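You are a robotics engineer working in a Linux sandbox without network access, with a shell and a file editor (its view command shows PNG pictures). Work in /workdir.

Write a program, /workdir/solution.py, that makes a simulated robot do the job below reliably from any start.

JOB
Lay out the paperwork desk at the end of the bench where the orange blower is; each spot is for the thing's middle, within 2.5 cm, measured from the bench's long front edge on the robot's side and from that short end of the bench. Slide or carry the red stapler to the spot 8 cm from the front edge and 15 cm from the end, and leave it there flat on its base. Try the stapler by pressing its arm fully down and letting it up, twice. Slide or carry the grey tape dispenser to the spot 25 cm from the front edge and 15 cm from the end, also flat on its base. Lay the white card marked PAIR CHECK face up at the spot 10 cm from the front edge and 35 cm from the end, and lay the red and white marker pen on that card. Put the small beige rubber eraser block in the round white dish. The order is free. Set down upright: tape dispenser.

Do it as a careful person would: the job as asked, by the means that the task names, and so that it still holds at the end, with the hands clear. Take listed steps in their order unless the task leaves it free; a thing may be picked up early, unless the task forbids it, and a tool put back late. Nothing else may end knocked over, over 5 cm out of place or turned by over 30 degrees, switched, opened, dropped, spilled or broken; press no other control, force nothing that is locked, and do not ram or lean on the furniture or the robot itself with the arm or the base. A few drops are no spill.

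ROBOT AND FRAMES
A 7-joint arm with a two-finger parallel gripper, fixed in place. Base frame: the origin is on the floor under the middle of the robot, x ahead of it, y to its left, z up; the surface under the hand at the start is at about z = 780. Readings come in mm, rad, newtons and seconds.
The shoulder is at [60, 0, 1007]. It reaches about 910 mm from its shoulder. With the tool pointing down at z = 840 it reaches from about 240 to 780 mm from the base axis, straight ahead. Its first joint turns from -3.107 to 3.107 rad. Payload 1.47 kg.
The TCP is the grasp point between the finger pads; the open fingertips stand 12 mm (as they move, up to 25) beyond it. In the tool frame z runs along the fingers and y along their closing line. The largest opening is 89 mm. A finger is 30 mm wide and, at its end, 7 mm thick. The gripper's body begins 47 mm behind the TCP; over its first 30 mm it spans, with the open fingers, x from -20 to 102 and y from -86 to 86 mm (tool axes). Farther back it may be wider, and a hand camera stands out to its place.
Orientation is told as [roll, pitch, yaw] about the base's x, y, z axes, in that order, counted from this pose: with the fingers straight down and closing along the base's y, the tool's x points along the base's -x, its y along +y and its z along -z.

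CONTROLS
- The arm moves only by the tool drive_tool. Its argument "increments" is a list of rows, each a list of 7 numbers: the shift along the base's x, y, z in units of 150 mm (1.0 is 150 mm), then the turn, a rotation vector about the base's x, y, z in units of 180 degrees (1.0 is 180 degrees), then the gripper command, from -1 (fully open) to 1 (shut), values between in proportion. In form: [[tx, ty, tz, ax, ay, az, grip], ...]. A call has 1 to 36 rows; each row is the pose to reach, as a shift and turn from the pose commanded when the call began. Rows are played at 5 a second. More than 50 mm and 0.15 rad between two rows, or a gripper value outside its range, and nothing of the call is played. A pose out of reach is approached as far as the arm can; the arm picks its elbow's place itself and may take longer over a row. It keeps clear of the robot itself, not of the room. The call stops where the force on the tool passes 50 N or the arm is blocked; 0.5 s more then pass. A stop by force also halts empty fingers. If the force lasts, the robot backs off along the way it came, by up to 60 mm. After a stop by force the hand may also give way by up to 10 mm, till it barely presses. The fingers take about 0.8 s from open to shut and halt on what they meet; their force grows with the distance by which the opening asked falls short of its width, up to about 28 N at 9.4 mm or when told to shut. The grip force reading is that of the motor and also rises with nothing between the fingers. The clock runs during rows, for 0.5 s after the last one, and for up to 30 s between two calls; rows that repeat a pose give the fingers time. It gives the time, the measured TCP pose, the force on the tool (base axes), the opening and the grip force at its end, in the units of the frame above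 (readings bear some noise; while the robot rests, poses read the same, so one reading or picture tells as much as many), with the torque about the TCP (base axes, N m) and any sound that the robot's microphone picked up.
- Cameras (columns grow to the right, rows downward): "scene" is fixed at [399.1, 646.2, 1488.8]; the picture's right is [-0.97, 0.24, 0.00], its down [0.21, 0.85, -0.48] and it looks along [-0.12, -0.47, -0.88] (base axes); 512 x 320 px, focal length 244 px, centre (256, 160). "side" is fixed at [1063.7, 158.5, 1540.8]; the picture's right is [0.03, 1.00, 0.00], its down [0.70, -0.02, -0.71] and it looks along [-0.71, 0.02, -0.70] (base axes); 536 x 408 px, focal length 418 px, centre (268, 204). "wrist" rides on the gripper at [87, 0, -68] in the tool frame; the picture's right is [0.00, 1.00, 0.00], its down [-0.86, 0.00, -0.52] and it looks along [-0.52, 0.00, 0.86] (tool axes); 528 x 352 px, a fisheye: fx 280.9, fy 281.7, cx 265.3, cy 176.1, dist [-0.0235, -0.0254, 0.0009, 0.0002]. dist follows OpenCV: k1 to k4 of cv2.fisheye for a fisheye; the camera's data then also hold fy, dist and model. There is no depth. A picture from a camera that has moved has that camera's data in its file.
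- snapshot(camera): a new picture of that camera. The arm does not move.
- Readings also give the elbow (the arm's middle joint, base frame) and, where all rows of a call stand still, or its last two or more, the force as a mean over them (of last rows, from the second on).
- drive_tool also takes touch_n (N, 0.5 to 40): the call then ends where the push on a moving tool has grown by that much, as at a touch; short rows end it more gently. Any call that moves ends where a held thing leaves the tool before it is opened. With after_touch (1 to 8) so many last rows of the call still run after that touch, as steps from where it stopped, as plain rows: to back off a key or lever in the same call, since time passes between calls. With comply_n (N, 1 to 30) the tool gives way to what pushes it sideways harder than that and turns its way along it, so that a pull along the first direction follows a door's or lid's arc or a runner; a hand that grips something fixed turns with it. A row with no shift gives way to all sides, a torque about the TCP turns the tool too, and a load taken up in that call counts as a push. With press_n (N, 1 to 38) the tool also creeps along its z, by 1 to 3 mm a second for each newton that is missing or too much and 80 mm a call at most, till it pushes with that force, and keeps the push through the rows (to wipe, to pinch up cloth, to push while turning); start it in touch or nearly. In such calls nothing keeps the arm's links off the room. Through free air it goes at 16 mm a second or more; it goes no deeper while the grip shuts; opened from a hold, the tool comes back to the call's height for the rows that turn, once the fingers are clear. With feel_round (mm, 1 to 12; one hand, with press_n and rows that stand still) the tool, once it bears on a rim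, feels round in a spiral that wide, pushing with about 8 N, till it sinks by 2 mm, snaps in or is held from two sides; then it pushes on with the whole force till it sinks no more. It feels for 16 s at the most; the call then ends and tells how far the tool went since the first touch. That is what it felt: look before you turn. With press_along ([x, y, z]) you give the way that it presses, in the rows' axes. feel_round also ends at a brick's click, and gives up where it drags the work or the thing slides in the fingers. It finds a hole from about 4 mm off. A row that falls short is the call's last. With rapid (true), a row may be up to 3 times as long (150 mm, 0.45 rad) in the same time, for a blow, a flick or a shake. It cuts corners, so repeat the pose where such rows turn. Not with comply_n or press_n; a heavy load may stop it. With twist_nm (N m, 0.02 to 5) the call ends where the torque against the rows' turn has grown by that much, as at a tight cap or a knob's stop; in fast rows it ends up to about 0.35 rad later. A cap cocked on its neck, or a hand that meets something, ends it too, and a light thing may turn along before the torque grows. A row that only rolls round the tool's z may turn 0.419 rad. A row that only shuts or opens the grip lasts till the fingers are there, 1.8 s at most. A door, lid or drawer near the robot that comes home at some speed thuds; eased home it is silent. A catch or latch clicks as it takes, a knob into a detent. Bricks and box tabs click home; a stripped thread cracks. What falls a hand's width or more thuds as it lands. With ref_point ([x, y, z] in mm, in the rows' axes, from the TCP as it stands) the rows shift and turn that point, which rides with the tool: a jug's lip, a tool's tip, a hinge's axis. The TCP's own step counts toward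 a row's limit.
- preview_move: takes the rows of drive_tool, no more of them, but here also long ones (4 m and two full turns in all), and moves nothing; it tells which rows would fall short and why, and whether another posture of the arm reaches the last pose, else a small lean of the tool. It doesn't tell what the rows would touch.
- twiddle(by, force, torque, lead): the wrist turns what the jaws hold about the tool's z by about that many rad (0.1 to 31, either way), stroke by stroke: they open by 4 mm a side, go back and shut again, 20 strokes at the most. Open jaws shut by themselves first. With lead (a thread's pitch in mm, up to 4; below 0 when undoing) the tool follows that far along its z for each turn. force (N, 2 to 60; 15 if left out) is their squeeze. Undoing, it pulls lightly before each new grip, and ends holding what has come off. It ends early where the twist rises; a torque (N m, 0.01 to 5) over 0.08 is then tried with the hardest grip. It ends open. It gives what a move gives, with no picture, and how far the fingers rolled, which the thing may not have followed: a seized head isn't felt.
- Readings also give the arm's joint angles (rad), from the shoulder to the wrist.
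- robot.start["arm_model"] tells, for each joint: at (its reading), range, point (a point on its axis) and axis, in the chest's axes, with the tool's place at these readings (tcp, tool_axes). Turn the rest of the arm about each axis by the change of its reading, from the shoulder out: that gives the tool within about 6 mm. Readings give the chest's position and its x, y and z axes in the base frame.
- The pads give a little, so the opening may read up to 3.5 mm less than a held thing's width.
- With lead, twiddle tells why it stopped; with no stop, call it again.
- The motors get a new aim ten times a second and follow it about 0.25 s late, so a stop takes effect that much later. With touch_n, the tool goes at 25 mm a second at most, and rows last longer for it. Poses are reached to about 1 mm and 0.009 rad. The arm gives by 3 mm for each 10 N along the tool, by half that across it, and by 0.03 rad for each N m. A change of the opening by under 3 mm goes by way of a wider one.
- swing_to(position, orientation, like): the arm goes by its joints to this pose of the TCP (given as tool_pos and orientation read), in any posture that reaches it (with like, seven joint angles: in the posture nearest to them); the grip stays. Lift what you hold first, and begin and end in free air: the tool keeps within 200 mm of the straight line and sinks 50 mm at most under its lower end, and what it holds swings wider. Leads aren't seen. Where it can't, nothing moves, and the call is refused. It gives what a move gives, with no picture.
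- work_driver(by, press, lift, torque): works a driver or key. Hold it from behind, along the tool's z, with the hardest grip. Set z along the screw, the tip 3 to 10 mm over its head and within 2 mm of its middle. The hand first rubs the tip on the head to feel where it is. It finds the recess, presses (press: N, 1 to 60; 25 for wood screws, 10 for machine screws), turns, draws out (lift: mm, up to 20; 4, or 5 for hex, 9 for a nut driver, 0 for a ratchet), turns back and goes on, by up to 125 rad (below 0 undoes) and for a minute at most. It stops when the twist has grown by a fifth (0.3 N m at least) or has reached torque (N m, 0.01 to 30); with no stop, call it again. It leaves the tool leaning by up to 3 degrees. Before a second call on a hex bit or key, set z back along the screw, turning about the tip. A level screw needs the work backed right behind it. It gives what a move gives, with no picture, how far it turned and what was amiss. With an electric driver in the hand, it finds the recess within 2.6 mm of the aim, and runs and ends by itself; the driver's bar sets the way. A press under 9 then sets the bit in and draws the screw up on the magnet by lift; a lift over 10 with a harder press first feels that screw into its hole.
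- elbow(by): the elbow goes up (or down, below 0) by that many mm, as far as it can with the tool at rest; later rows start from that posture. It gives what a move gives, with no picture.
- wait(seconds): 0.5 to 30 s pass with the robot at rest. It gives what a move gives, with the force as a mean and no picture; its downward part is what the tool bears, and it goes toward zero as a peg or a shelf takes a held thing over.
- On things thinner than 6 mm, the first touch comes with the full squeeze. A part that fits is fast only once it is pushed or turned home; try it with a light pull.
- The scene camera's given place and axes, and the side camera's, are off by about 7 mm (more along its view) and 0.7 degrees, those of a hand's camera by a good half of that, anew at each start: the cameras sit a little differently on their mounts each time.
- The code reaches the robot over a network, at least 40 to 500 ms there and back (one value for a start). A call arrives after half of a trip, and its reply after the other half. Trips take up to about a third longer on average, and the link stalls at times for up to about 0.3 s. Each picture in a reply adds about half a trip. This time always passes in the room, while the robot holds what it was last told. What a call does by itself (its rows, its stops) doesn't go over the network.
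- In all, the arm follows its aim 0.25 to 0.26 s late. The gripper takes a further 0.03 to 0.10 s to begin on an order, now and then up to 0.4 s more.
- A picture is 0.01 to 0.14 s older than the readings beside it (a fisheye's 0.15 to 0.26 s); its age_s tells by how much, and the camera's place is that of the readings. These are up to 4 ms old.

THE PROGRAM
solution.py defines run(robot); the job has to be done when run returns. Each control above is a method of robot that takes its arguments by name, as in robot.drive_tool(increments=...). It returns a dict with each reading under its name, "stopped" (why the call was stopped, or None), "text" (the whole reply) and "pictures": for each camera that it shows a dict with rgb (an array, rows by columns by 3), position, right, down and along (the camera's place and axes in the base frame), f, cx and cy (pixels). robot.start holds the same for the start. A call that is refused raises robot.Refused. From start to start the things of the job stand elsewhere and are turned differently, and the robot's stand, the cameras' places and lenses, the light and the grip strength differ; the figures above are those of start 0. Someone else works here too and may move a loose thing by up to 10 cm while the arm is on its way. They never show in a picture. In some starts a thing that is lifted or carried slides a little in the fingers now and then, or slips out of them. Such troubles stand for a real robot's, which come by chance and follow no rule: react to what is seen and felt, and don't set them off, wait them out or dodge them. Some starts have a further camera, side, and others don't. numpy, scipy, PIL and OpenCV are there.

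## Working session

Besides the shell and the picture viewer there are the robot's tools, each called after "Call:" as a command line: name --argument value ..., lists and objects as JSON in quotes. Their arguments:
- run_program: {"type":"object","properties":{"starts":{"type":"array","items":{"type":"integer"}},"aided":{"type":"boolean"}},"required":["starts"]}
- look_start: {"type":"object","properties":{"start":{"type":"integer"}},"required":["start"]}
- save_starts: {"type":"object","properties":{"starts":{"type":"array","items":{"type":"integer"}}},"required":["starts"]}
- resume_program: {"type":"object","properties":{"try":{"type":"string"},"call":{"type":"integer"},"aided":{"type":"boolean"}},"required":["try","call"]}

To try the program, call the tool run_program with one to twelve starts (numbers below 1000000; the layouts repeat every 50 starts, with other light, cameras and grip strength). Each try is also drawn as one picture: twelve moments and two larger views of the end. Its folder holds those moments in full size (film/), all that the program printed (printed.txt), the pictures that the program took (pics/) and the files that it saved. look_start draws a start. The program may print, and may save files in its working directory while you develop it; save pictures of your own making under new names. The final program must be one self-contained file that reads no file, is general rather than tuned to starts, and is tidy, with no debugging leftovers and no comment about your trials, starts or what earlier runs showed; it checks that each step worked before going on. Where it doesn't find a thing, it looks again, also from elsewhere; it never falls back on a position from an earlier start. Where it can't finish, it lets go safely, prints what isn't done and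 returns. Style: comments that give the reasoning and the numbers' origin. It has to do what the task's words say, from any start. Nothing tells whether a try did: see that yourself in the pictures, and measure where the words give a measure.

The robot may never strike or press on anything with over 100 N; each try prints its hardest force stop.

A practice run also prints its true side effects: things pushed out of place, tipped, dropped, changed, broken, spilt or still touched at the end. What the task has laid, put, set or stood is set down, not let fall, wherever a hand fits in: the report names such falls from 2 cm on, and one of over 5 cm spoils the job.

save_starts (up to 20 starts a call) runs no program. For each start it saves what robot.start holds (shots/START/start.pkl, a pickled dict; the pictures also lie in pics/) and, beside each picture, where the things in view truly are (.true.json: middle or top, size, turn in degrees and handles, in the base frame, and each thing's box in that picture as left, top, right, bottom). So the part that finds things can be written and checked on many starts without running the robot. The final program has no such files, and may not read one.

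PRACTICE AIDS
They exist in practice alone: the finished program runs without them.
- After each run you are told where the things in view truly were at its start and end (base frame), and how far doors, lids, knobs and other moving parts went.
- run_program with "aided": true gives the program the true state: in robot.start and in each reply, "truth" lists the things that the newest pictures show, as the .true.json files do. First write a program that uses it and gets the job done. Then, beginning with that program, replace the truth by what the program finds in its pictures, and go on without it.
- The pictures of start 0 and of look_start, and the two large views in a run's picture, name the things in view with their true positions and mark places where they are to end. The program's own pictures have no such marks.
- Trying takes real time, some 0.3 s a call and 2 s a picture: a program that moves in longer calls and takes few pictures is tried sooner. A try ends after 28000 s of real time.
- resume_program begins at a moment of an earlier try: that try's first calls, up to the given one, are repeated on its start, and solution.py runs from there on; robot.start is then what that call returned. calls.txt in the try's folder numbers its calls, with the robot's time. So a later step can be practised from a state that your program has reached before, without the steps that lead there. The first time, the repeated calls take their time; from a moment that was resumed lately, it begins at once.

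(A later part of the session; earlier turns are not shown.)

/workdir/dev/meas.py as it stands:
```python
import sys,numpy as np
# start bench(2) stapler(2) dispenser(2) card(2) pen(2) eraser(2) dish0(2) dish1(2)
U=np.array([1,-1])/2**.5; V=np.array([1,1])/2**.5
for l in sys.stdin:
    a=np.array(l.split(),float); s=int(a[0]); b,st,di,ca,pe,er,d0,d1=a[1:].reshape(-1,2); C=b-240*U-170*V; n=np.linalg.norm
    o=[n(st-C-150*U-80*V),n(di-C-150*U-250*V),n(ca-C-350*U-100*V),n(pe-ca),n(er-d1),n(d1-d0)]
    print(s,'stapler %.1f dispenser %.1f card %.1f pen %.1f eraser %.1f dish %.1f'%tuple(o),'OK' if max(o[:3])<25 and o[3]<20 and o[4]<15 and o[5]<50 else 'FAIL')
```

Call:
run_program --starts '[751,759,714,731,745,746,766,773,777,785,789,793]' --aided false

```text
start 751: the program ran to its end; ended at 453 s after 200 calls; force stops 0; side effects: none; picture: runs/049_start751/film.png
truly, at the start (base frame, mm): stapler middle [613.0, 152.0, 796.0], turned -45.0 degrees; bench end top [325.0, 340.0, 780.0], turned -45.0 degrees; stapler arm middle [614.0, 151.0, 821.0], turned to -0.0 degrees (shut 0.0, open 9.0); tape dispenser middle [657.0, 19.0, 816.0], turned -45.0 degrees; check card middle [523.0, 156.0, 781.0], turned -45.0 degrees; marker pen middle [459.0, 291.0, 789.0], turned 122.0 degrees; crepe eraser middle [386.0, 439.0, 788.0], turned 1.0 degrees; dip dish top [291.0, 513.0, 788.0], turned 88.0 degrees; blower switch middle [480.0, 566.0, 836.0], turned to -12.0 degrees (shut -12.0, open 12.0); dipping dish middle [291.0, 513.0, 803.0], turned 88.0 degrees; parcel scale tare button middle [554.0, 314.0, 799.0], slid to -0.0 (shut 0.0, open 2.0); blower head middle [514.0, 656.0, 945.0], turned to -0.0 degrees (shut -30.0, open 25.0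); heat dial middle [426.0, 617.0, 840.0], turned to -45.0 degrees (shut -45.0, open 45.0); parcel scale middle [576.0, 414.0, 789.0], turned -45.0 degrees; short end of the ankle strap middle [629.0, 235.0, 866.0]; hot-air blower middle [491.0, 633.0, 872.0], turned -45.0 degrees
truly, at the end (base frame, mm): stapler middle [197.0, 342.0, 796.0], turned -45.0 degrees; bench end top [325.0, 340.0, 780.0], turned -45.0 degrees; stapler arm middle [198.0, 341.0, 821.0], turned to -0.0 degrees (shut 0.0, open 9.0); tape dispenser middle [320.0, 455.0, 816.0], turned -15.0 degrees; check card middle [354.0, 214.0, 781.0], turned -47.0 degrees; marker pen middle [355.0, 216.0, 791.0], turned 133.0 degrees; crepe eraser middle [291.0, 549.0, 796.0], turned 0.0 degrees; dip dish top [292.0, 549.0, 788.0], turned 88.0 degrees; dipping dish middle [292.0, 549.0, 803.0], turned 88.0 degrees; heat dial middle [426.0, 617.0, 840.0], turned to -45.0 degrees (shut -45.0, open 45.0); blower switch middle [480.0, 566.0, 836.0], turned to -12.0 degrees (shut -12.0, open 12.0); blower head middle [514.0, 656.0, 945.0], turned to -0.0 degrees (shut -30.0, open 25.0); hot-air blower middle [491.0, 633.0, 872.0], turned -45.0 degrees; parcel scale middle [576.0, 414.0, 789.0], turned -45.0 degrees; parcel scale tare button middle [554.0, 314.0, 799.0], slid to -0.0 (shut 0.0, open 2.0)
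truly, parts that move: stapler arm turns from 0 (shut) to 9 (open) degrees: -0 at the start, -0 to 9 on the way, -0 at the end; blower switch turns from -12 (shut) to 12 (open) degrees: -12 at the start, -12 to -12 on the way, -12 at the end; parcel scale tare button slides from 0 (shut) to 2 (open) mm: -0 at the start, -0 to -0 on the way, -0 at the end; blower head turns from -30 (shut) to 25 (open) degrees: -0 at the start, -0 to -0 on the way, -0 at the end; heat dial turns from -45 (shut) to 45 (open) degrees: -45 at the start, -45 to -45 on the way, -45 at the end; silver left shoe ankle chain turns from -70 (shut) to 70 (open) degrees: 0 at the start, 0 to 0 on the way, 0 at the end; silver right shoe ankle chain turns from -70 (shut) to 70 (open) degrees: 0 at the start, 0 to 0 on the way, 0 at the end; top drawer slides from 0 (shut) to 315 (open) mm: 0 at the start, 0 to 0 on the way, 0 at the end
about to put the eraser in the dish
about to stand the tape dispenser on its spot
about to stand the stapler on its spot
about to stand the stapler on its spot
about to press the stapler twice
about to lay the card on its spot
about to lay the card on its spot
about to lay the card on its spot
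about to lay the pen on the card
the desk is laid out

start 759: the program ran to its end; ended at 413 s after 185 calls; force stops 0; side effects: none; picture: runs/049_start759/film.png
truly, at the start (base frame, mm): stapler middle [532.0, -100.0, 796.0], turned -45.0 degrees; bench end top [290.0, 304.0, 780.0], turned -45.0 degrees; stapler arm middle [533.0, -101.0, 821.0], turned to -0.0 degrees (shut 0.0, open 9.0); tape dispenser middle [567.0, -17.0, 816.0], turned -45.0 degrees; check card middle [452.0, 131.0, 781.0], turned -45.0 degrees; marker pen middle [432.0, 240.0, 789.0], turned 126.0 degrees; crepe eraser middle [301.0, 279.0, 788.0], turned -131.0 degrees; dip dish top [235.0, 478.0, 788.0], turned 56.0 degrees; dipping dish middle [235.0, 478.0, 803.0], turned 56.0 degrees; parcel scale tare button middle [519.0, 279.0, 799.0], slid to -0.0 (shut 0.0, open 2.0); blower switch middle [445.0, 530.0, 836.0], turned to -12.0 degrees (shut -12.0, open 12.0); heat dial middle [391.0, 582.0, 840.0], turned to -45.0 degrees (shut -45.0, open 45.0); parcel scale middle [541.0, 379.0, 789.0], turned -45.0 degrees; short end of the ankle strap middle [594.0, 199.0, 866.0]; blower head middle [479.0, 621.0, 945.0], turned to -0.0 degrees (shut -30.0, open 25.0); hot-air blower middle [456.0, 598.0, 872.0], turned -45.0 degrees
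truly, at the end (base frame, mm): stapler middle [163.0, 304.0, 796.0], turned -45.0 degrees; bench end top [290.0, 304.0, 780.0], turned -45.0 degrees; stapler arm middle [164.0, 303.0, 821.0], turned to -0.0 degrees (shut 0.0, open 9.0); tape dispenser middle [278.0, 425.0, 816.0], turned 5.0 degrees; check card middle [316.0, 178.0, 781.0], turned -45.0 degrees; marker pen middle [317.0, 180.0, 791.0], turned 135.0 degrees; crepe eraser middle [227.0, 507.0, 796.0], turned -135.0 degrees; dip dish top [226.0, 506.0, 788.0], turned 56.0 degrees; dipping dish middle [226.0, 506.0, 803.0], turned 56.0 degrees; heat dial middle [391.0, 582.0, 840.0], turned to -45.0 degrees (shut -45.0, open 45.0); blower switch middle [445.0, 530.0, 836.0], turned to -12.0 degrees (shut -12.0, open 12.0); blower head middle [479.0, 621.0, 945.0], turned to -0.0 degrees (shut -30.0, open 25.0); hot-air blower middle [456.0, 598.0, 872.0], turned -45.0 degrees; parcel scale middle [541.0, 379.0, 789.0], turned -45.0 degrees; parcel scale tare button middle [519.0, 279.0, 799.0], slid to -0.0 (shut 0.0, open 2.0)
truly, parts that move: stapler arm turns from 0 (shut) to 9 (open) degrees: -0 at the start, -0 to 9 on the way, -0 at the end; parcel scale tare button slides from 0 (shut) to 2 (open) mm: -0 at the start, -0 to -0 on the way, -0 at the end; blower switch turns from -12 (shut) to 12 (open) degrees: -12 at the start, -12 to -12 on the way, -12 at the end; heat dial turns from -45 (shut) to 45 (open) degrees: -45 at the start, -45 to -45 on the way, -45 at the end; blower head turns from -30 (shut) to 25 (open) degrees: -0 at the start, -0 to -0 on the way, -0 at the end; silver left shoe ankle chain turns from -70 (shut) to 70 (open) degrees: 0 at the start, 0 to 0 on the way, 0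 at the end; silver right shoe ankle chain turns from -70 (shut) to 70 (open) degrees: 0 at the start, 0 to 0 on the way, 0 at the end
about to put the eraser in the dish
about to stand the tape dispenser on its spot
about to stand the stapler on its spot
about to press the stapler twice
about to lay the card on its spot
about to lay the pen on the card
the desk is laid out

start 714: the program ran to its end; ended at 722 s after 334 calls; force stops 0; side effects: none; picture: runs/049_start714/film.png
truly, at the start (base frame, mm): stapler middle [484.0, 35.0, 796.0], turned -45.0 degrees; bench end top [325.0, 340.0, 780.0], turned -45.0 degrees; stapler arm middle [485.0, 34.0, 821.0], turned to -0.0 degrees (shut 0.0, open 9.0); tape dispenser middle [690.0, 2.0, 816.0], turned -45.0 degrees; check card middle [587.0, 119.0, 781.0], turned -45.0 degrees; marker pen middle [445.0, 304.0, 789.0], turned -45.0 degrees; crepe eraser middle [445.0, 474.0, 788.0], turned -45.0 degrees; dip dish top [310.0, 453.0, 788.0], turned 23.0 degrees; short end of the ankle strap middle [629.0, 235.0, 866.0]; parcel scale tare button middle [554.0, 314.0, 799.0], slid to -0.0 (shut 0.0, open 2.0); short end of the ankle strap middle [693.0, 173.0, 866.0]; ankle strap middle [678.0, 238.0, 843.0]; dipping dish middle [310.0, 453.0, 803.0], turned 23.0 degrees; silver left shoe ankle chain middle [698.0, 248.0, 827.0], turned to 0.0 degrees (shut -70.0, open 70.0); left party shoe middle [705.0, 302.0, 834.0], turned -41.0 degrees; parcel scale middle [576.0, 414.0, 789.0], turned -45.0 degrees
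truly, at the end (base frame, mm): stapler middle [200.0, 341.0, 796.0], turned -45.0 degrees; bench end top [325.0, 340.0, 780.0], turned -45.0 degrees; stapler arm middle [201.0, 340.0, 821.0], turned to -0.0 degrees (shut 0.0, open 9.0); tape dispenser middle [334.0, 471.0, 816.0], turned -55.0 degrees; check card middle [357.0, 215.0, 781.0], turned -44.0 degrees; marker pen middle [357.0, 216.0, 791.0], turned -44.0 degrees; crepe eraser middle [273.0, 427.0, 796.0], turned -42.0 degrees; dip dish top [272.0, 427.0, 788.0], turned 26.0 degrees; dipping dish middle [272.0, 427.0, 803.0], turned 26.0 degrees; heat dial middle [426.0, 617.0, 840.0], turned to -45.0 degrees (shut -45.0, open 45.0); blower switch middle [480.0, 566.0, 836.0], turned to -12.0 degrees (shut -12.0, open 12.0); parcel scale tare button middle [554.0, 314.0, 799.0], slid to -0.0 (shut 0.0, open 2.0); blower head middle [514.0, 656.0, 945.0], turned to -0.0 degrees (shut -30.0, open 25.0); parcel scale middle [576.0, 414.0, 789.0], turned -45.0 degrees; hot-air blower middle [491.0, 633.0, 872.0], turned -45.0 degrees; short end of the ankle strap middle [629.0, 235.0, 866.0]
truly, parts that move: stapler arm turns from 0 (shut) to 9 (open) degrees: -0 at the start, -0 to 9 on the way, -0 at the end; parcel scale tare button slides from 0 (shut) to 2 (open) mm: -0 at the start, -0 to -0 on the way, -0 at the end; silver left shoe ankle chain turns from -70 (shut) to 70 (open) degrees: 0 at the start, 0 to 0 on the way, 0 at the end; heat dial turns from -45 (shut) to 45 (open) degrees: -45 at the start, -45 to -45 on the way, -45 at the end; blower switch turns from -12 (shut) to 12 (open) degrees: -12 at the start, -12 to -12 on the way, -12 at the end; blower head turns from -30 (shut) to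 25 (open) degrees: -0 at the start, -0 to -0 on the way, -0 at the end; silver right shoe ankle chain turns from -70 (shut) to 70 (open) degrees: 0 at the start, 0 to 0 on the way, 0 at the end; top drawer slides from 0 (shut) to 315 (open) mm: 0 at the start, 0 to 0 on the way, 0 at the end
about to put the eraser in the dish
about to put the eraser in the dish
about to stand the tape dispenser on its spot
the tape dispenser has slipped
about to stand the tape dispenser on its spot
the tape dispenser has slipped
about to stand the tape dispenser on its spot
about to stand the stapler on its spot
about to press the stapler twice
about to draw the dish back to its place
about to lay the card on its spot
about to lay the card on its spot
about to lay the card on its spot
about to lay the pen on the card
about to stand the tape dispenser on its spot
about to draw the dish back to its place
the desk is laid out

start 731: the program ran to its end; ended at 493 s after 228 calls; force stops 0; side effects: none; picture: runs/049_start731/film.png
truly, at the start (base frame, mm): stapler middle [614.0, 161.0, 796.0], turned -45.0 degrees; bench end top [325.0, 340.0, 780.0], turned -45.0 degrees; stapler arm middle [615.0, 160.0, 821.0], turned to -0.0 degrees (shut 0.0, open 9.0); tape dispenser middle [635.0, 46.0, 816.0], turned -45.0 degrees; check card middle [523.0, 156.0, 781.0], turned -45.0 degrees; marker pen middle [445.0, 304.0, 789.0], turned -45.0 degrees; crepe eraser middle [364.0, 262.0, 788.0], turned 38.0 degrees; dip dish top [312.0, 453.0, 788.0], turned 41.0 degrees; short end of the ankle strap middle [629.0, 235.0, 866.0]; short end of the ankle strap middle [693.0, 173.0, 866.0]; ankle strap middle [678.0, 238.0, 843.0]; parcel scale tare button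 middle [554.0, 314.0, 799.0], slid to -0.0 (shut 0.0, open 2.0); ankle strap middle [740.0, 170.0, 841.0]
truly, at the end (base frame, mm): stapler middle [199.0, 341.0, 796.0], turned -45.0 degrees; bench end top [325.0, 340.0, 780.0], turned -45.0 degrees; stapler arm middle [200.0, 340.0, 821.0], turned to -0.0 degrees (shut 0.0, open 9.0); tape dispenser middle [331.0, 476.0, 816.0], turned -45.0 degrees; check card middle [355.0, 213.0, 781.0], turned -46.0 degrees; marker pen middle [354.0, 212.0, 791.0], turned -46.0 degrees; crepe eraser middle [280.0, 419.0, 796.0], turned 50.0 degrees; dip dish top [280.0, 420.0, 788.0], turned 45.0 degrees; dipping dish middle [280.0, 420.0, 803.0], turned 45.0 degrees; heat dial middle [426.0, 617.0, 840.0], turned to -45.0 degrees (shut -45.0, open 45.0); blower switch middle [480.0, 566.0, 836.0], turned to -12.0 degrees (shut -12.0, open 12.0); parcel scale tare button middle [554.0, 314.0, 799.0], slid to -0.0 (shut 0.0, open 2.0); parcel scale middle [576.0, 414.0, 789.0], turned -45.0 degrees; blower head middle [514.0, 656.0, 945.0], turned to -0.0 degrees (shut -30.0, open 25.0); hot-air blower middle [491.0, 633.0, 872.0], turned -45.0 degrees; short end of the ankle strap middle [629.0, 235.0, 866.0]
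truly, parts that move: stapler arm turns from 0 (shut) to 9 (open) degrees: -0 at the start, -0 to 9 on the way, -0 at the end; parcel scale tare button slides from 0 (shut) to 2 (open) mm: -0 at the start, -0 to -0 on the way, -0 at the end; heat dial turns from -45 (shut) to 45 (open) degrees: -45 at the start, -45 to -45 on the way, -45 at the end; blower switch turns from -12 (shut) to 12 (open) degrees: -12 at the start, -12 to -12 on the way, -12 at the end; blower head turns from -30 (shut) to 25 (open) degrees: -0 at the start, -0 to -0 on the way, -0 at the end; silver left shoe ankle chain turns from -70 (shut) to 70 (open) degrees: 0 at the start, 0 to 0 on the way, 0 at the end; silver right shoe ankle chain turns from -70 (shut) to 70 (open) degrees: 0 at the start, 0 to 0 on the way, 0 at the end
about to put the eraser in the dish
about to stand the tape dispenser on its spot
about to stand the stapler on its spot
about to stand the stapler on its spot
about to press the stapler twice
about to draw the dish back to its place
about to lay the card on its spot
about to lay the card on its spot
about to lay the card on its spot
about to lay the pen on the card
the desk is laid out

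start 745: the program ran to its end; ended at 1061 s after 450 calls; force stops 0; side effects: none; picture: runs/049_start745/film.png
truly, at the start (base frame, mm): stapler middle [413.0, -3.0, 796.0], turned -45.0 degrees; bench end top [255.0, 339.0, 780.0], turned -45.0 degrees; stapler arm middle [414.0, -4.0, 821.0], turned to -0.0 degrees (shut 0.0, open 9.0); tape dispenser middle [525.0, 67.0, 816.0], turned -45.0 degrees; check card middle [422.0, 160.0, 781.0], turned -45.0 degrees; marker pen middle [320.0, 315.0, 789.0], turned 148.0 degrees; crepe eraser middle [145.0, 532.0, 788.0], turned 80.0 degrees; dip dish top [247.0, 461.0, 788.0], turned -59.0 degrees; short end of the ankle strap middle [558.0, 234.0, 866.0]; parcel scale tare button middle [484.0, 314.0, 799.0], slid to -0.0 (shut 0.0, open 2.0); ankle strap middle [608.0, 237.0, 843.0]; parcel scale middle [506.0, 414.0, 789.0], turned -45.0 degrees; short end of the ankle strap middle [622.0, 173.0, 866.0]; left party shoe middle [634.0, 302.0, 834.0], turned -41.0 degrees; silver left shoe ankle chain middle [628.0, 248.0, 827.0], turned to 0.0 degrees (shut -70.0, open 70.0); silver right shoe ankle chain middle [651.0, 224.0, 827.0], turned to 0.0 degrees (shut -70.0, open 70.0)
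truly, at the end (base frame, mm): stapler middle [128.0, 339.0, 796.0], turned -45.0 degrees; bench end top [255.0, 339.0, 780.0], turned -45.0 degrees; stapler arm middle [129.0, 338.0, 821.0], turned to -0.0 degrees (shut 0.0, open 9.0); tape dispenser middle [231.0, 443.0, 816.0], turned -44.0 degrees; check card middle [287.0, 212.0, 781.0], turned -46.0 degrees; marker pen middle [288.0, 213.0, 791.0], turned 134.0 degrees; crepe eraser middle [283.0, 498.0, 796.0], turned 66.0 degrees; dip dish top [281.0, 496.0, 788.0], turned -68.0 degrees; dipping dish middle [281.0, 496.0, 803.0], turned -68.0 degrees; heat dial middle [356.0, 617.0, 840.0], turned to -45.0 degrees (shut -45.0, open 45.0); blower switch middle [410.0, 565.0, 836.0], turned to -12.0 degrees (shut -12.0, open 12.0); blower head middle [444.0, 656.0, 945.0], turned to -0.0 degrees (shut -30.0, open 25.0); hot-air blower middle [421.0, 633.0, 872.0], turned -45.0 degrees; parcel scale middle [506.0, 414.0, 789.0], turned -45.0 degrees; parcel scale tare button middle [484.0, 314.0, 799.0], slid to -0.0 (shut 0.0, open 2.0); short end of the ankle strap middle [558.0, 234.0, 866.0]
truly, parts that move: stapler arm turns from 0 (shut) to 9 (open) degrees: -0 at the start, -0 to 9 on the way, -0 at the end; parcel scale tare button slides from 0 (shut) to 2 (open) mm: -0 at the start, -0 to -0 on the way, -0 at the end; silver left shoe ankle chain turns from -70 (shut) to 70 (open) degrees: 0 at the start, 0 to 0 on the way, 0 at the end; silver right shoe ankle chain turns from -70 (shut) to 70 (open) degrees: 0 at the start, 0 to 0 on the way, 0 at the end; heat dial turns from -45 (shut) to 45 (open) degrees: -45 at the start, -45 to -45 on the way, -45 at the end; blower switch turns from -12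 (shut) to 12 (open) degrees: -12 at the start, -12 to -12 on the way, -12 at the end; blower head turns from -30 (shut) to 25 (open) degrees: -0 at the start, -0 to -0 on the way, -0 at the end
about to put the eraser in the dish
about to stand the tape dispenser on its spot
about to stand the stapler on its spot
about to press the stapler twice
about to draw the dish back to its place
about to lay the card on its spot
about to lay the card on its spot
about to lay the pen on the card
about to stand the tape dispenser on its spot
about to draw the dish back to its place
about to stand the tape dispenser on its spot
about to draw the dish back to its place
the desk is laid out

start 746: the program ran to its end; ended at 604 s after 284 calls; force stops 0; side effects: none; picture: runs/049_start746/film.png
truly, at the start (base frame, mm): stapler middle [681.0, 174.0, 796.0], turned -45.0 degrees; bench end top [396.0, 340.0, 780.0], turned -45.0 degrees; stapler arm middle [682.0, 173.0, 821.0], turned to -0.0 degrees (shut 0.0, open 9.0); tape dispenser middle [709.0, 7.0, 816.0], turned -45.0 degrees; check card middle [594.0, 156.0, 781.0], turned -45.0 degrees; marker pen middle [495.0, 325.0, 789.0], turned 159.0 degrees; crepe eraser middle [367.0, 577.0, 788.0], turned -39.0 degrees; dip dish top [392.0, 458.0, 788.0], turned -118.0 degrees
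truly, at the end (base frame, mm): stapler middle [271.0, 338.0, 796.0], turned -46.0 degrees; bench end top [396.0, 340.0, 780.0], turned -45.0 degrees; stapler arm middle [272.0, 337.0, 821.0], turned to -0.0 degrees (shut 0.0, open 9.0); tape dispenser middle [367.0, 464.0, 816.0], turned 76.0 degrees; check card middle [425.0, 214.0, 781.0], turned -45.0 degrees; marker pen middle [427.0, 212.0, 791.0], turned 135.0 degrees; crepe eraser middle [437.0, 447.0, 796.0], turned -55.0 degrees; dip dish top [437.0, 446.0, 788.0], turned -128.0 degrees; dipping dish middle [437.0, 446.0, 803.0], turned -128.0 degrees; blower switch middle [551.0, 566.0, 836.0], turned to -12.0 degrees (shut -12.0, open 12.0); heat dial middle [497.0, 618.0, 840.0], turned to -45.0 degrees (shut -45.0, open 45.0); parcel scale tare button middle [625.0, 314.0, 799.0], slid to -0.0 (shut 0.0, open 2.0); blower head middle [585.0, 656.0, 945.0], turned to -0.0 degrees (shut -30.0, open 25.0); parcel scale middle [647.0, 414.0, 789.0], turned -45.0 degrees; hot-air blower middle [562.0, 633.0, 872.0], turned -45.0 degrees; short end of the ankle strap middle [700.0, 235.0, 866.0]
truly, parts that move: stapler arm turns from 0 (shut) to 9 (open) degrees: -0 at the start, -0 to 9 on the way, -0 at the end; heat dial turns from -45 (shut) to 45 (open) degrees: -45 at the start, -45 to -45 on the way, -45 at the end; parcel scale tare button slides from 0 (shut) to 2 (open) mm: -0 at the start, -0 to -0 on the way, -0 at the end; silver right shoe ankle chain turns from -70 (shut) to 70 (open) degrees: 0 at the start, 0 to 0 on the way, 0 at the end; silver left shoe ankle chain turns from -70 (shut) to 70 (open) degrees: 0 at the start, 0 to 0 on the way, 0 at the end; blower head turns from -30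 (shut) to 25 (open) degrees: -0 at the start, -0 to -0 on the way, -0 at the end; blower switch turns from -12 (shut) to 12 (open) degrees: -12 at the start, -12 to -12 on the way, -12 at the end
about to put the eraser in the dish
about to stand the tape dispenser on its spot
about to stand the stapler on its spot
about to stand the stapler on its spot
about to press the stapler twice
about to draw the dish back to its place
about to lay the card on its spot
about to lay the card on its spot
about to lay the card on its spot
about to lay the pen on the card
the desk is laid out

start 766: the program ran to its end; ended at 465 s after 194 calls; force stops 0; side effects: none; picture: runs/049_start766/film.png
truly, at the start (base frame, mm): stapler middle [544.0, -7.0, 796.0], turned -45.0 degrees; bench end top [360.0, 375.0, 780.0], turned -45.0 degrees; stapler arm middle [545.0, -8.0, 821.0], turned to -0.0 degrees (shut 0.0, open 9.0); tape dispenser middle [747.0, -20.0, 816.0], turned -45.0 degrees; check card middle [503.0, 224.0, 781.0], turned -45.0 degrees; marker pen middle [509.0, 317.0, 789.0], turned 138.0 degrees; crepe eraser middle [268.0, 511.0, 788.0], turned -33.0 degrees; dip dish top [427.0, 498.0, 788.0], turned 41.0 degrees; short end of the ankle strap middle [728.0, 209.0, 866.0]
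truly, at the end (base frame, mm): stapler middle [236.0, 375.0, 796.0], turned -45.0 degrees; bench end top [360.0, 375.0, 780.0], turned -45.0 degrees; stapler arm middle [237.0, 374.0, 821.0], turned to -0.0 degrees (shut 0.0, open 9.0); tape dispenser middle [354.0, 496.0, 816.0], turned -55.0 degrees; check card middle [392.0, 250.0, 781.0], turned -46.0 degrees; marker pen middle [393.0, 251.0, 791.0], turned 134.0 degrees; crepe eraser middle [454.0, 505.0, 796.0], turned -45.0 degrees; dip dish top [455.0, 506.0, 788.0], turned 41.0 degrees; dipping dish middle [455.0, 506.0, 803.0], turned 41.0 degrees; blower switch middle [516.0, 601.0, 836.0], turned to -12.0 degrees (shut -12.0, open 12.0); heat dial middle [461.0, 653.0, 840.0], turned to -45.0 degrees (shut -45.0, open 45.0); blower head middle [550.0, 691.0, 945.0], turned to -0.0 degrees (shut -30.0, open 25.0); parcel scale middle [611.0, 449.0, 789.0], turned -45.0 degrees; parcel scale tare button middle [590.0, 350.0, 799.0], slid to -0.0 (shut 0.0, open 2.0); hot-air blower middle [527.0, 668.0, 872.0], turned -45.0 degrees; short end of the ankle strap middle [664.0, 270.0, 866.0]
truly, parts that move: stapler arm turns from 0 (shut) to 9 (open) degrees: -0 at the start, -0 to 9 on the way, -0 at the end; heat dial turns from -45 (shut) to 45 (open) degrees: -45 at the start, -45 to -45 on the way, -45 at the end; parcel scale tare button slides from 0 (shut) to 2 (open) mm: -0 at the start, -0 to -0 on the way, -0 at the end; silver left shoe ankle chain turns from -70 (shut) to 70 (open) degrees: 0 at the start, 0 to 0 on the way, 0 at the end; silver right shoe ankle chain turns from -70 (shut) to 70 (open) degrees: 0 at the start, 0 to 0 on the way, 0 at the end; blower head turns from -30 (shut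) to 25 (open) degrees: -0 at the start, -0 to -0 on the way, -0 at the end; blower switch turns from -12 (shut) to 12 (open) degrees: -12 at the start, -12 to -12 on the way, -12 at the end
about to put the eraser in the dish
about to stand the tape dispenser on its spot
the tape dispenser has slipped
about to stand the tape dispenser on its spot
about to stand the stapler on its spot
about to press the stapler twice
about to lay the card on its spot
about to lay the card on its spot
about to lay the pen on the card
the desk is laid out

start 773: the program ran to its end; ended at 473 s after 187 calls; force stops 0; side effects: none; picture: runs/049_start773/film.png
truly, at the start (base frame, mm): stapler middle [429.0, 154.0, 796.0], turned -45.0 degrees; bench end top [290.0, 375.0, 780.0], turned -45.0 degrees; stapler arm middle [430.0, 153.0, 821.0], turned to -0.0 degrees (shut 0.0, open 9.0); tape dispenser middle [643.0, 45.0, 816.0], turned -45.0 degrees; check card middle [517.0, 170.0, 781.0], turned -45.0 degrees; marker pen middle [410.0, 339.0, 789.0], turned -45.0 degrees; crepe eraser middle [339.0, 435.0, 788.0], turned 170.0 degrees; dip dish top [247.0, 549.0, 788.0], turned 165.0 degrees; dipping dish middle [247.0, 549.0, 803.0], turned 165.0 degrees
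truly, at the end (base frame, mm): stapler middle [163.0, 376.0, 796.0], turned -45.0 degrees; bench end top [290.0, 375.0, 780.0], turned -45.0 degrees; stapler arm middle [164.0, 375.0, 821.0], turned to -0.0 degrees (shut 0.0, open 9.0); tape dispenser middle [280.0, 495.0, 816.0], turned -5.0 degrees; check card middle [319.0, 248.0, 781.0], turned -48.0 degrees; marker pen middle [320.0, 247.0, 791.0], turned -48.0 degrees; crepe eraser middle [239.0, 583.0, 796.0], turned 165.0 degrees; dip dish top [239.0, 583.0, 788.0], turned 165.0 degrees; dipping dish middle [239.0, 583.0, 803.0], turned 165.0 degrees; heat dial middle [391.0, 653.0, 840.0], turned to -45.0 degrees (shut -45.0, open 45.0); blower switch middle [445.0, 601.0, 836.0], turned to -12.0 degrees (shut -12.0, open 12.0); blower head middle [479.0, 691.0, 945.0], turned to -0.0 degrees (shut -30.0, open 25.0); hot-air blower middle [456.0, 668.0, 872.0], turned -45.0 degrees; parcel scale middle [541.0, 449.0, 789.0], turned -45.0 degrees; parcel scale tare button middle [519.0, 349.0, 799.0], slid to -0.0 (shut 0.0, open 2.0)
truly, parts that move: stapler arm turns from 0 (shut) to 9 (open) degrees: -0 at the start, -0 to 9 on the way, -0 at the end; heat dial turns from -45 (shut) to 45 (open) degrees: -45 at the start, -45 to -45 on the way, -45 at the end; blower switch turns from -12 (shut) to 12 (open) degrees: -12 at the start, -12 to -12 on the way, -12 at the end; blower head turns from -30 (shut) to 25 (open) degrees: -0 at the start, -0 to -0 on the way, -0 at the end; parcel scale tare button slides from 0 (shut) to 2 (open) mm: -0 at the start, -0 to -0 on the way, -0 at the end; silver left shoe ankle chain turns from -70 (shut) to 70 (open) degrees: 0 at the start, 0 to 0 on the way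, 0 at the end; silver right shoe ankle chain turns from -70 (shut) to 70 (open) degrees: 0 at the start, 0 to 0 on the way, 0 at the end; top drawer slides from 0 (shut) to 315 (open) mm: 0 at the start, 0 to 0 on the way, 0 at the end
about to put the eraser in the dish
about to stand the tape dispenser on its spot
about to stand the stapler on its spot
about to press the stapler twice
about to lay the card on its spot
about to lay the card on its spot
about to lay the card on its spot
about to lay the pen on the card
the desk is laid out

start 777: the program ran to its end; ended at 627 s after 287 calls; force stops 0; side effects: none; picture: runs/049_start777/film.png
truly, at the start (base frame, mm): stapler middle [580.0, -86.0, 796.0], turned -45.0 degrees; bench end top [325.0, 340.0, 780.0], turned -45.0 degrees; stapler arm middle [581.0, -87.0, 821.0], turned to -0.0 degrees (shut 0.0, open 9.0); tape dispenser middle [624.0, -23.0, 816.0], turned -45.0 degrees; check card middle [617.0, 97.0, 781.0], turned -45.0 degrees; marker pen middle [445.0, 304.0, 789.0], turned -45.0 degrees; crepe eraser middle [376.0, 252.0, 788.0], turned 177.0 degrees; dip dish top [307.0, 497.0, 788.0], turned 21.0 degrees; parcel scale tare button middle [554.0, 314.0, 799.0], slid to -0.0 (shut 0.0, open 2.0); dipping dish middle [307.0, 497.0, 803.0], turned 21.0 degrees; blower switch middle [480.0, 566.0, 836.0], turned to -12.0 degrees (shut -12.0, open 12.0); parcel scale middle [576.0, 414.0, 789.0], turned -45.0 degrees; heat dial middle [426.0, 617.0, 840.0], turned to -45.0 degrees (shut -45.0, open 45.0); blower head middle [514.0, 656.0, 945.0], turned to -0.0 degrees (shut -30.0, open 25.0); ankle strap middle [678.0, 238.0, 843.0]; hot-air blower middle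 [491.0, 633.0, 872.0], turned -45.0 degrees
truly, at the end (base frame, mm): stapler middle [199.0, 341.0, 796.0], turned -46.0 degrees; bench end top [325.0, 340.0, 780.0], turned -45.0 degrees; stapler arm middle [200.0, 340.0, 821.0], turned to -0.0 degrees (shut 0.0, open 9.0); tape dispenser middle [313.0, 454.0, 816.0], turned -5.0 degrees; check card middle [353.0, 213.0, 781.0], turned -45.0 degrees; marker pen middle [351.0, 212.0, 791.0], turned -45.0 degrees; crepe eraser middle [314.0, 532.0, 796.0], turned -177.0 degrees; dip dish top [313.0, 532.0, 788.0], turned 23.0 degrees; dipping dish middle [313.0, 532.0, 803.0], turned 23.0 degrees; heat dial middle [426.0, 617.0, 840.0], turned to -45.0 degrees (shut -45.0, open 45.0); blower switch middle [480.0, 566.0, 836.0], turned to -12.0 degrees (shut -12.0, open 12.0); blower head middle [514.0, 656.0, 945.0], turned to -0.0 degrees (shut -30.0, open 25.0); hot-air blower middle [491.0, 633.0, 872.0], turned -45.0 degrees; parcel scale middle [576.0, 414.0, 789.0], turned -45.0 degrees; parcel scale tare button middle [554.0, 314.0, 799.0], slid to -0.0 (shut 0.0, open 2.0); short end of the ankle strap middle [629.0, 235.0, 866.0]
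truly, parts that move: stapler arm turns from 0 (shut) to 9 (open) degrees: -0 at the start, -0 to 9 on the way, -0 at the end; parcel scale tare button slides from 0 (shut) to 2 (open) mm: -0 at the start, -0 to -0 on the way, -0 at the end; blower switch turns from -12 (shut) to 12 (open) degrees: -12 at the start, -12 to -12 on the way, -12 at the end; heat dial turns from -45 (shut) to 45 (open) degrees: -45 at the start, -45 to -45 on the way, -45 at the end; blower head turns from -30 (shut) to 25 (open) degrees: -0 at the start, -0 to -0 on the way, -0 at the end; silver left shoe ankle chain turns from -70 (shut) to 70 (open) degrees: 0 at the start, 0 to 0 on the way, 0 at the end; silver right shoe ankle chain turns from -70 (shut) to 70 (open) degrees: 0 at the start, 0 to 0 on the way, 0 at the end; print key slides from 0 (shut) to 2 (open) mm: -0 at the start, -0 to -0 on the way, -0 at the end
about to put the eraser in the dish
about to stand the tape dispenser on its spot
the tape dispenser has slipped
about to stand the tape dispenser on its spot
about to stand the stapler on its spot
the stapler has slipped
about to stand the stapler on its spot
the stapler has slipped
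about to stand the stapler on its spot
the stapler has slipped
about to stand the stapler on its spot
about to press the stapler twice
about to draw the dish back to its place
about to lay the card on its spot
about to lay the card on its spot
about to lay the card on its spot
about to lay the card on its spot
about to lay the pen on the card
the desk is laid out

start 785: the program ran to its end; ended at 525 s after 230 calls; force stops 0; side effects: none; picture: runs/049_start785/film.png
truly, at the start (base frame, mm): stapler middle [455.0, 47.0, 796.0], turned -45.0 degrees; bench end top [361.0, 304.0, 780.0], turned -45.0 degrees; stapler arm middle [456.0, 46.0, 821.0], turned to -0.0 degrees (shut 0.0, open 9.0); tape dispenser middle [718.0, -68.0, 816.0], turned -45.0 degrees; check card middle [621.0, 113.0, 781.0], turned -45.0 degrees; marker pen middle [507.0, 255.0, 789.0], turned 126.0 degrees; crepe eraser middle [430.0, 405.0, 788.0], turned -50.0 degrees; dip dish top [360.0, 475.0, 788.0], turned -54.0 degrees; dipping dish middle [360.0, 475.0, 803.0], turned -54.0 degrees; heat dial middle [462.0, 582.0, 840.0], turned to -45.0 degrees (shut -45.0, open 45.0); blower switch middle [516.0, 530.0, 836.0], turned to -12.0 degrees (shut -12.0, open 12.0); blower head middle [550.0, 621.0, 945.0], turned to -0.0 degrees (shut -30.0, open 25.0); parcel scale tare button middle [590.0, 279.0, 799.0], slid to -0.0 (shut 0.0, open 2.0); hot-air blower middle [527.0, 598.0, 872.0], turned -45.0 degrees; parcel scale middle [611.0, 379.0, 789.0], turned -45.0 degrees
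truly, at the end (base frame, mm): stapler middle [234.0, 302.0, 796.0], turned -45.0 degrees; bench end top [361.0, 304.0, 780.0], turned -45.0 degrees; stapler arm middle [235.0, 301.0, 821.0], turned to -0.0 degrees (shut 0.0, open 9.0); tape dispenser middle [346.0, 413.0, 816.0], turned -45.0 degrees; check card middle [393.0, 179.0, 781.0], turned -48.0 degrees; marker pen middle [395.0, 181.0, 791.0], turned 132.0 degrees; crepe eraser middle [366.0, 508.0, 796.0], turned -44.0 degrees; dip dish top [368.0, 506.0, 788.0], turned -53.0 degrees; dipping dish middle [368.0, 506.0, 803.0], turned -53.0 degrees; heat dial middle [462.0, 582.0, 840.0], turned to -45.0 degrees (shut -45.0, open 45.0); blower switch middle [516.0, 530.0, 836.0], turned to -12.0 degrees (shut -12.0, open 12.0); blower head middle [550.0, 621.0, 945.0], turned to -0.0 degrees (shut -30.0, open 25.0); hot-air blower middle [527.0, 598.0, 872.0], turned -45.0 degrees; parcel scale middle [611.0, 379.0, 789.0], turned -45.0 degrees; parcel scale tare button middle [590.0, 279.0, 799.0], slid to -0.0 (shut 0.0, open 2.0); short end of the ankle strap middle [664.0, 199.0, 866.0]
truly, parts that move: stapler arm turns from 0 (shut) to 9 (open) degrees: -0 at the start, -0 to 9 on the way, -0 at the end; heat dial turns from -45 (shut) to 45 (open) degrees: -45 at the start, -45 to -45 on the way, -45 at the end; blower switch turns from -12 (shut) to 12 (open) degrees: -12 at the start, -12 to -12 on the way, -12 at the end; blower head turns from -30 (shut) to 25 (open) degrees: -0 at the start, -0 to -0 on the way, -0 at the end; parcel scale tare button slides from 0 (shut) to 2 (open) mm: -0 at the start, -0 to -0 on the way, -0 at the end; silver right shoe ankle chain turns from -70 (shut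) to 70 (open) degrees: 0 at the start, 0 to 0 on the way, 0 at the end; silver left shoe ankle chain turns from -70 (shut) to 70 (open) degrees: 0 at the start, 0 to 0 on the way, 0 at the end; top drawer slides from 0 (shut) to 315 (open) mm: 0 at the start, 0 to 0 on the way, 0 at the end
about to put the eraser in the dish
about to stand the tape dispenser on its spot
about to stand the stapler on its spot
the hand was held up on its way down
about to stand the stapler on its spot
the stapler has slipped
about to stand the stapler on its spot
the stapler has slipped
about to stand the stapler on its spot
about to press the stapler twice
about to lay the card on its spot
about to lay the card on its spot
about to lay the card on its spot
about to lay the pen on the card
the desk is laid out

start 789: the program ran to its end; ended at 459 s after 202 calls; force stops 0; side effects: none; picture: runs/049_start789/film.png
truly, at the start (base frame, mm): stapler middle [343.0, 40.0, 796.0], turned -45.0 degrees; bench end top [290.0, 304.0, 780.0], turned -45.0 degrees; stapler arm middle [344.0, 39.0, 821.0], turned to -0.0 degrees (shut 0.0, open 9.0); tape dispenser middle [604.0, -68.0, 816.0], turned -45.0 degrees; check card middle [510.0, 70.0, 781.0], turned -45.0 degrees; marker pen middle [432.0, 240.0, 789.0], turned -82.0 degrees; crepe eraser middle [359.0, 395.0, 788.0], turned -61.0 degrees; dip dish top [262.0, 491.0, 788.0], turned -124.0 degrees; blower head middle [479.0, 621.0, 945.0], turned to -0.0 degrees (shut -30.0, open 25.0); blower switch middle [445.0, 530.0, 836.0], turned to -12.0 degrees (shut -12.0, open 12.0); heat dial middle [391.0, 582.0, 840.0], turned to -45.0 degrees (shut -45.0, open 45.0); parcel scale tare button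 middle [519.0, 279.0, 799.0], slid to -0.0 (shut 0.0, open 2.0); parcel scale middle [541.0, 378.0, 789.0], turned -45.0 degrees; dipping dish middle [262.0, 491.0, 803.0], turned -124.0 degrees; short end of the ankle strap middle [594.0, 199.0, 866.0]; hot-air blower middle [456.0, 598.0, 872.0], turned -45.0 degrees
truly, at the end (base frame, mm): stapler middle [163.0, 306.0, 796.0], turned -46.0 degrees; bench end top [290.0, 304.0, 780.0], turned -45.0 degrees; stapler arm middle [164.0, 305.0, 821.0], turned to -0.0 degrees (shut 0.0, open 9.0); tape dispenser middle [281.0, 425.0, 816.0], turned -15.0 degrees; check card middle [319.0, 178.0, 781.0], turned -43.0 degrees; marker pen middle [316.0, 177.0, 791.0], turned -43.0 degrees; crepe eraser middle [254.0, 522.0, 796.0], turned -60.0 degrees; dip dish top [254.0, 521.0, 788.0], turned -124.0 degrees; dipping dish middle [254.0, 521.0, 803.0], turned -124.0 degrees; heat dial middle [391.0, 582.0, 840.0], turned to -45.0 degrees (shut -45.0, open 45.0); blower switch middle [445.0, 530.0, 836.0], turned to -12.0 degrees (shut -12.0, open 12.0); blower head middle [479.0, 621.0, 945.0], turned to -0.0 degrees (shut -30.0, open 25.0); hot-air blower middle [456.0, 598.0, 872.0], turned -45.0 degrees; parcel scale middle [541.0, 378.0, 789.0], turned -45.0 degrees; parcel scale tare button middle [519.0, 279.0, 799.0], slid to -0.0 (shut 0.0, open 2.0)
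truly, parts that move: stapler arm turns from 0 (shut) to 9 (open) degrees: -0 at the start, -0 to 9 on the way, -0 at the end; blower head turns from -30 (shut) to 25 (open) degrees: -0 at the start, -0 to -0 on the way, -0 at the end; blower switch turns from -12 (shut) to 12 (open) degrees: -12 at the start, -12 to -12 on the way, -12 at the end; heat dial turns from -45 (shut) to 45 (open) degrees: -45 at the start, -45 to -45 on the way, -45 at the end; parcel scale tare button slides from 0 (shut) to 2 (open) mm: -0 at the start, -0 to -0 on the way, -0 at the end; silver left shoe ankle chain turns from -70 (shut) to 70 (open) degrees: 0 at the start, 0 to 0 on the way, 0 at the end; silver right shoe ankle chain turns from -70 (shut) to 70 (open) degrees: 0 at the start, 0 to 0 on the way, 0 at the end
about to put the eraser in the dish
about to stand the tape dispenser on its spot
about to stand the stapler on its spot
about to press the stapler twice
about to lay the card on its spot
about to lay the card on its spot
about to lay the card on its spot
about to lay the pen on the card
the desk is laid out

start 793: the program ran to its end; ended at 403 s after 186 calls; force stops 0; side effects: none; picture: runs/049_start793/film.png
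truly, at the start (base frame, mm): stapler middle [636.0, -116.0, 796.0], turned -45.0 degrees; bench end top [361.0, 304.0, 780.0], turned -45.0 degrees; stapler arm middle [637.0, -117.0, 821.0], turned to -0.0 degrees (shut 0.0, open 9.0); tape dispenser middle [675.0, 39.0, 816.0], turned -45.0 degrees; check card middle [559.0, 120.0, 781.0], turned -45.0 degrees; marker pen middle [462.0, 299.0, 789.0], turned -67.0 degrees; crepe eraser middle [356.0, 398.0, 788.0], turned 133.0 degrees; dip dish top [297.0, 532.0, 788.0], turned -46.0 degrees; parcel scale tare button middle [590.0, 279.0, 799.0], slid to -0.0 (shut 0.0, open 2.0); blower switch middle [516.0, 530.0, 836.0], turned to -12.0 degrees (shut -12.0, open 12.0); short end of the ankle strap middle [664.0, 199.0, 866.0]; dipping dish middle [297.0, 532.0, 803.0], turned -46.0 degrees; blower head middle [550.0, 621.0, 945.0], turned to -0.0 degrees (shut -30.0, open 25.0); heat dial middle [462.0, 582.0, 840.0], turned to -45.0 degrees (shut -45.0, open 45.0); parcel scale middle [611.0, 379.0, 789.0], turned -45.0 degrees
truly, at the end (base frame, mm): stapler middle [234.0, 303.0, 796.0], turned -45.0 degrees; bench end top [361.0, 304.0, 780.0], turned -45.0 degrees; stapler arm middle [235.0, 302.0, 821.0], turned to -0.0 degrees (shut 0.0, open 9.0); tape dispenser middle [351.0, 426.0, 816.0], turned -15.0 degrees; check card middle [392.0, 178.0, 781.0], turned -48.0 degrees; marker pen middle [391.0, 177.0, 791.0], turned -48.0 degrees; crepe eraser middle [295.0, 534.0, 796.0], turned 135.0 degrees; dip dish top [297.0, 532.0, 788.0], turned -46.0 degrees; dipping dish middle [297.0, 532.0, 803.0], turned -46.0 degrees; heat dial middle [462.0, 582.0, 840.0], turned to -45.0 degrees (shut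 -45.0, open 45.0); blower switch middle [516.0, 530.0, 836.0], turned to -12.0 degrees (shut -12.0, open 12.0); blower head middle [550.0, 621.0, 945.0], turned to -0.0 degrees (shut -30.0, open 25.0); hot-air blower middle [527.0, 598.0, 872.0], turned -45.0 degrees; blower fan middle [587.0, 659.0, 945.0], turned to 0.0 degrees (shut 0.0, open 360.0); parcel scale middle [611.0, 379.0, 789.0], turned -45.0 degrees; parcel scale tare button middle [590.0, 279.0, 799.0], slid to -0.0 (shut 0.0, open 2.0)
truly, parts that move: stapler arm turns from 0 (shut) to 9 (open) degrees: -0 at the start, -0 to 9 on the way, -0 at the end; parcel scale tare button slides from 0 (shut) to 2 (open) mm: -0 at the start, -0 to -0 on the way, -0 at the end; blower switch turns from -12 (shut) to 12 (open) degrees: -12 at the start, -12 to -12 on the way, -12 at the end; blower head turns from -30 (shut) to 25 (open) degrees: -0 at the start, -0 to -0 on the way, -0 at the end; heat dial turns from -45 (shut) to 45 (open) degrees: -45 at the start, -45 to -45 on the way, -45 at the end; silver right shoe ankle chain turns from -70 (shut) to 70 (open) degrees: 0 at the start, 0 to 0 on the way, 0 at the end; silver left shoe ankle chain turns from -70 (shut) to 70 (open) degrees: 0 at the start, 0 to 0 on the way, 0 at the end; blower fan turns from 0 (shut) to 360 (open) degrees: 0 at the start, 0 to 0 on the way, 0 at the end
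about to put the eraser in the dish
about to stand the tape dispenser on its spot
about to stand the stapler on its spot
about to press the stapler twice
about to lay the card on its spot
about to lay the card on its spot
about to lay the card on its spot
about to lay the pen on the card
the desk is laid out
```

```bash
cd /workdir; python dev/meas.py <<'E'
751 325 340 197 342 320 455 354 214 355 216 291 549 291 513 292 549
759 290 304 163 304 278 425 316 178 317 180 227 507 235 478 226 506
714 325 340 200 341 334 471 357 215 357 216 273 427 310 453 272 427
731 325 340 199 341 331 476 355 213 354 212 280 419 312 453 280 420
745 255 339 128 339 231 443 287 212 288 213 283 498 247 461 281 496
746 396 340 271 338 367 464 425 214 427 212 437 447 392 458 437 446
766 360 375 236 375 354 496 392 250 393 251 454 505 427 498 455 506
773 290 375 163 376 280 495 319 248 320 247 239 583 247 549 239 583
777 325 340 199 341 313 454 353 213 351 212 314 532 307 497 313 532
785 361 304 234 302 346 413 393 179 395 181 366 508 360 475 368 506
789 290 304 163 306 281 425 319 178 316 177 254 522 262 491 254 521
793 361 304 234 303 351 426 392 178 391 177 295 534 297 532 297 532
E
```

```text
751 stapler 2.1 dispenser 5.6 card 1.5 pen 2.2 eraser 1.0 dish 36.0 OK
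759 stapler 0.3 dispenser 5.0 card 2.6 pen 2.2 eraser 1.4 dish 29.4 OK
714 stapler 2.5 dispenser 19.4 card 4.4 pen 1.0 eraser 1.0 dish 46.0 OK
731 stapler 1.6 dispenser 20.5 card 1.7 pen 1.4 eraser 1.0 dish 46.0 OK
745 stapler 0.3 dispenser 23.4 card 3.7 pen 1.4 eraser 2.8 dish 48.8 OK
746 stapler 3.0 dispenser 22.3 card 1.5 pen 2.8 eraser 1.0 dish 46.6 OK
766 stapler 3.3 dispenser 1.3 card 4.4 pen 1.4 eraser 1.4 dish 29.1 OK
773 stapler 1.0 dispenser 2.9 card 0.8 pen 1.4 eraser 0.0 dish 34.9 OK
777 stapler 1.6 dispenser 7.9 card 0.4 pen 2.2 eraser 1.0 dish 35.5 OK
785 stapler 2.0 dispenser 13.7 card 4.4 pen 2.8 eraser 2.8 dish 32.0 OK
789 stapler 2.0 dispenser 2.1 card 1.5 pen 3.2 eraser 1.0 dish 31.0 OK
793 stapler 1.0 dispenser 3.4 card 3.0 pen 1.4 eraser 2.8 dish 0.0 OK
```

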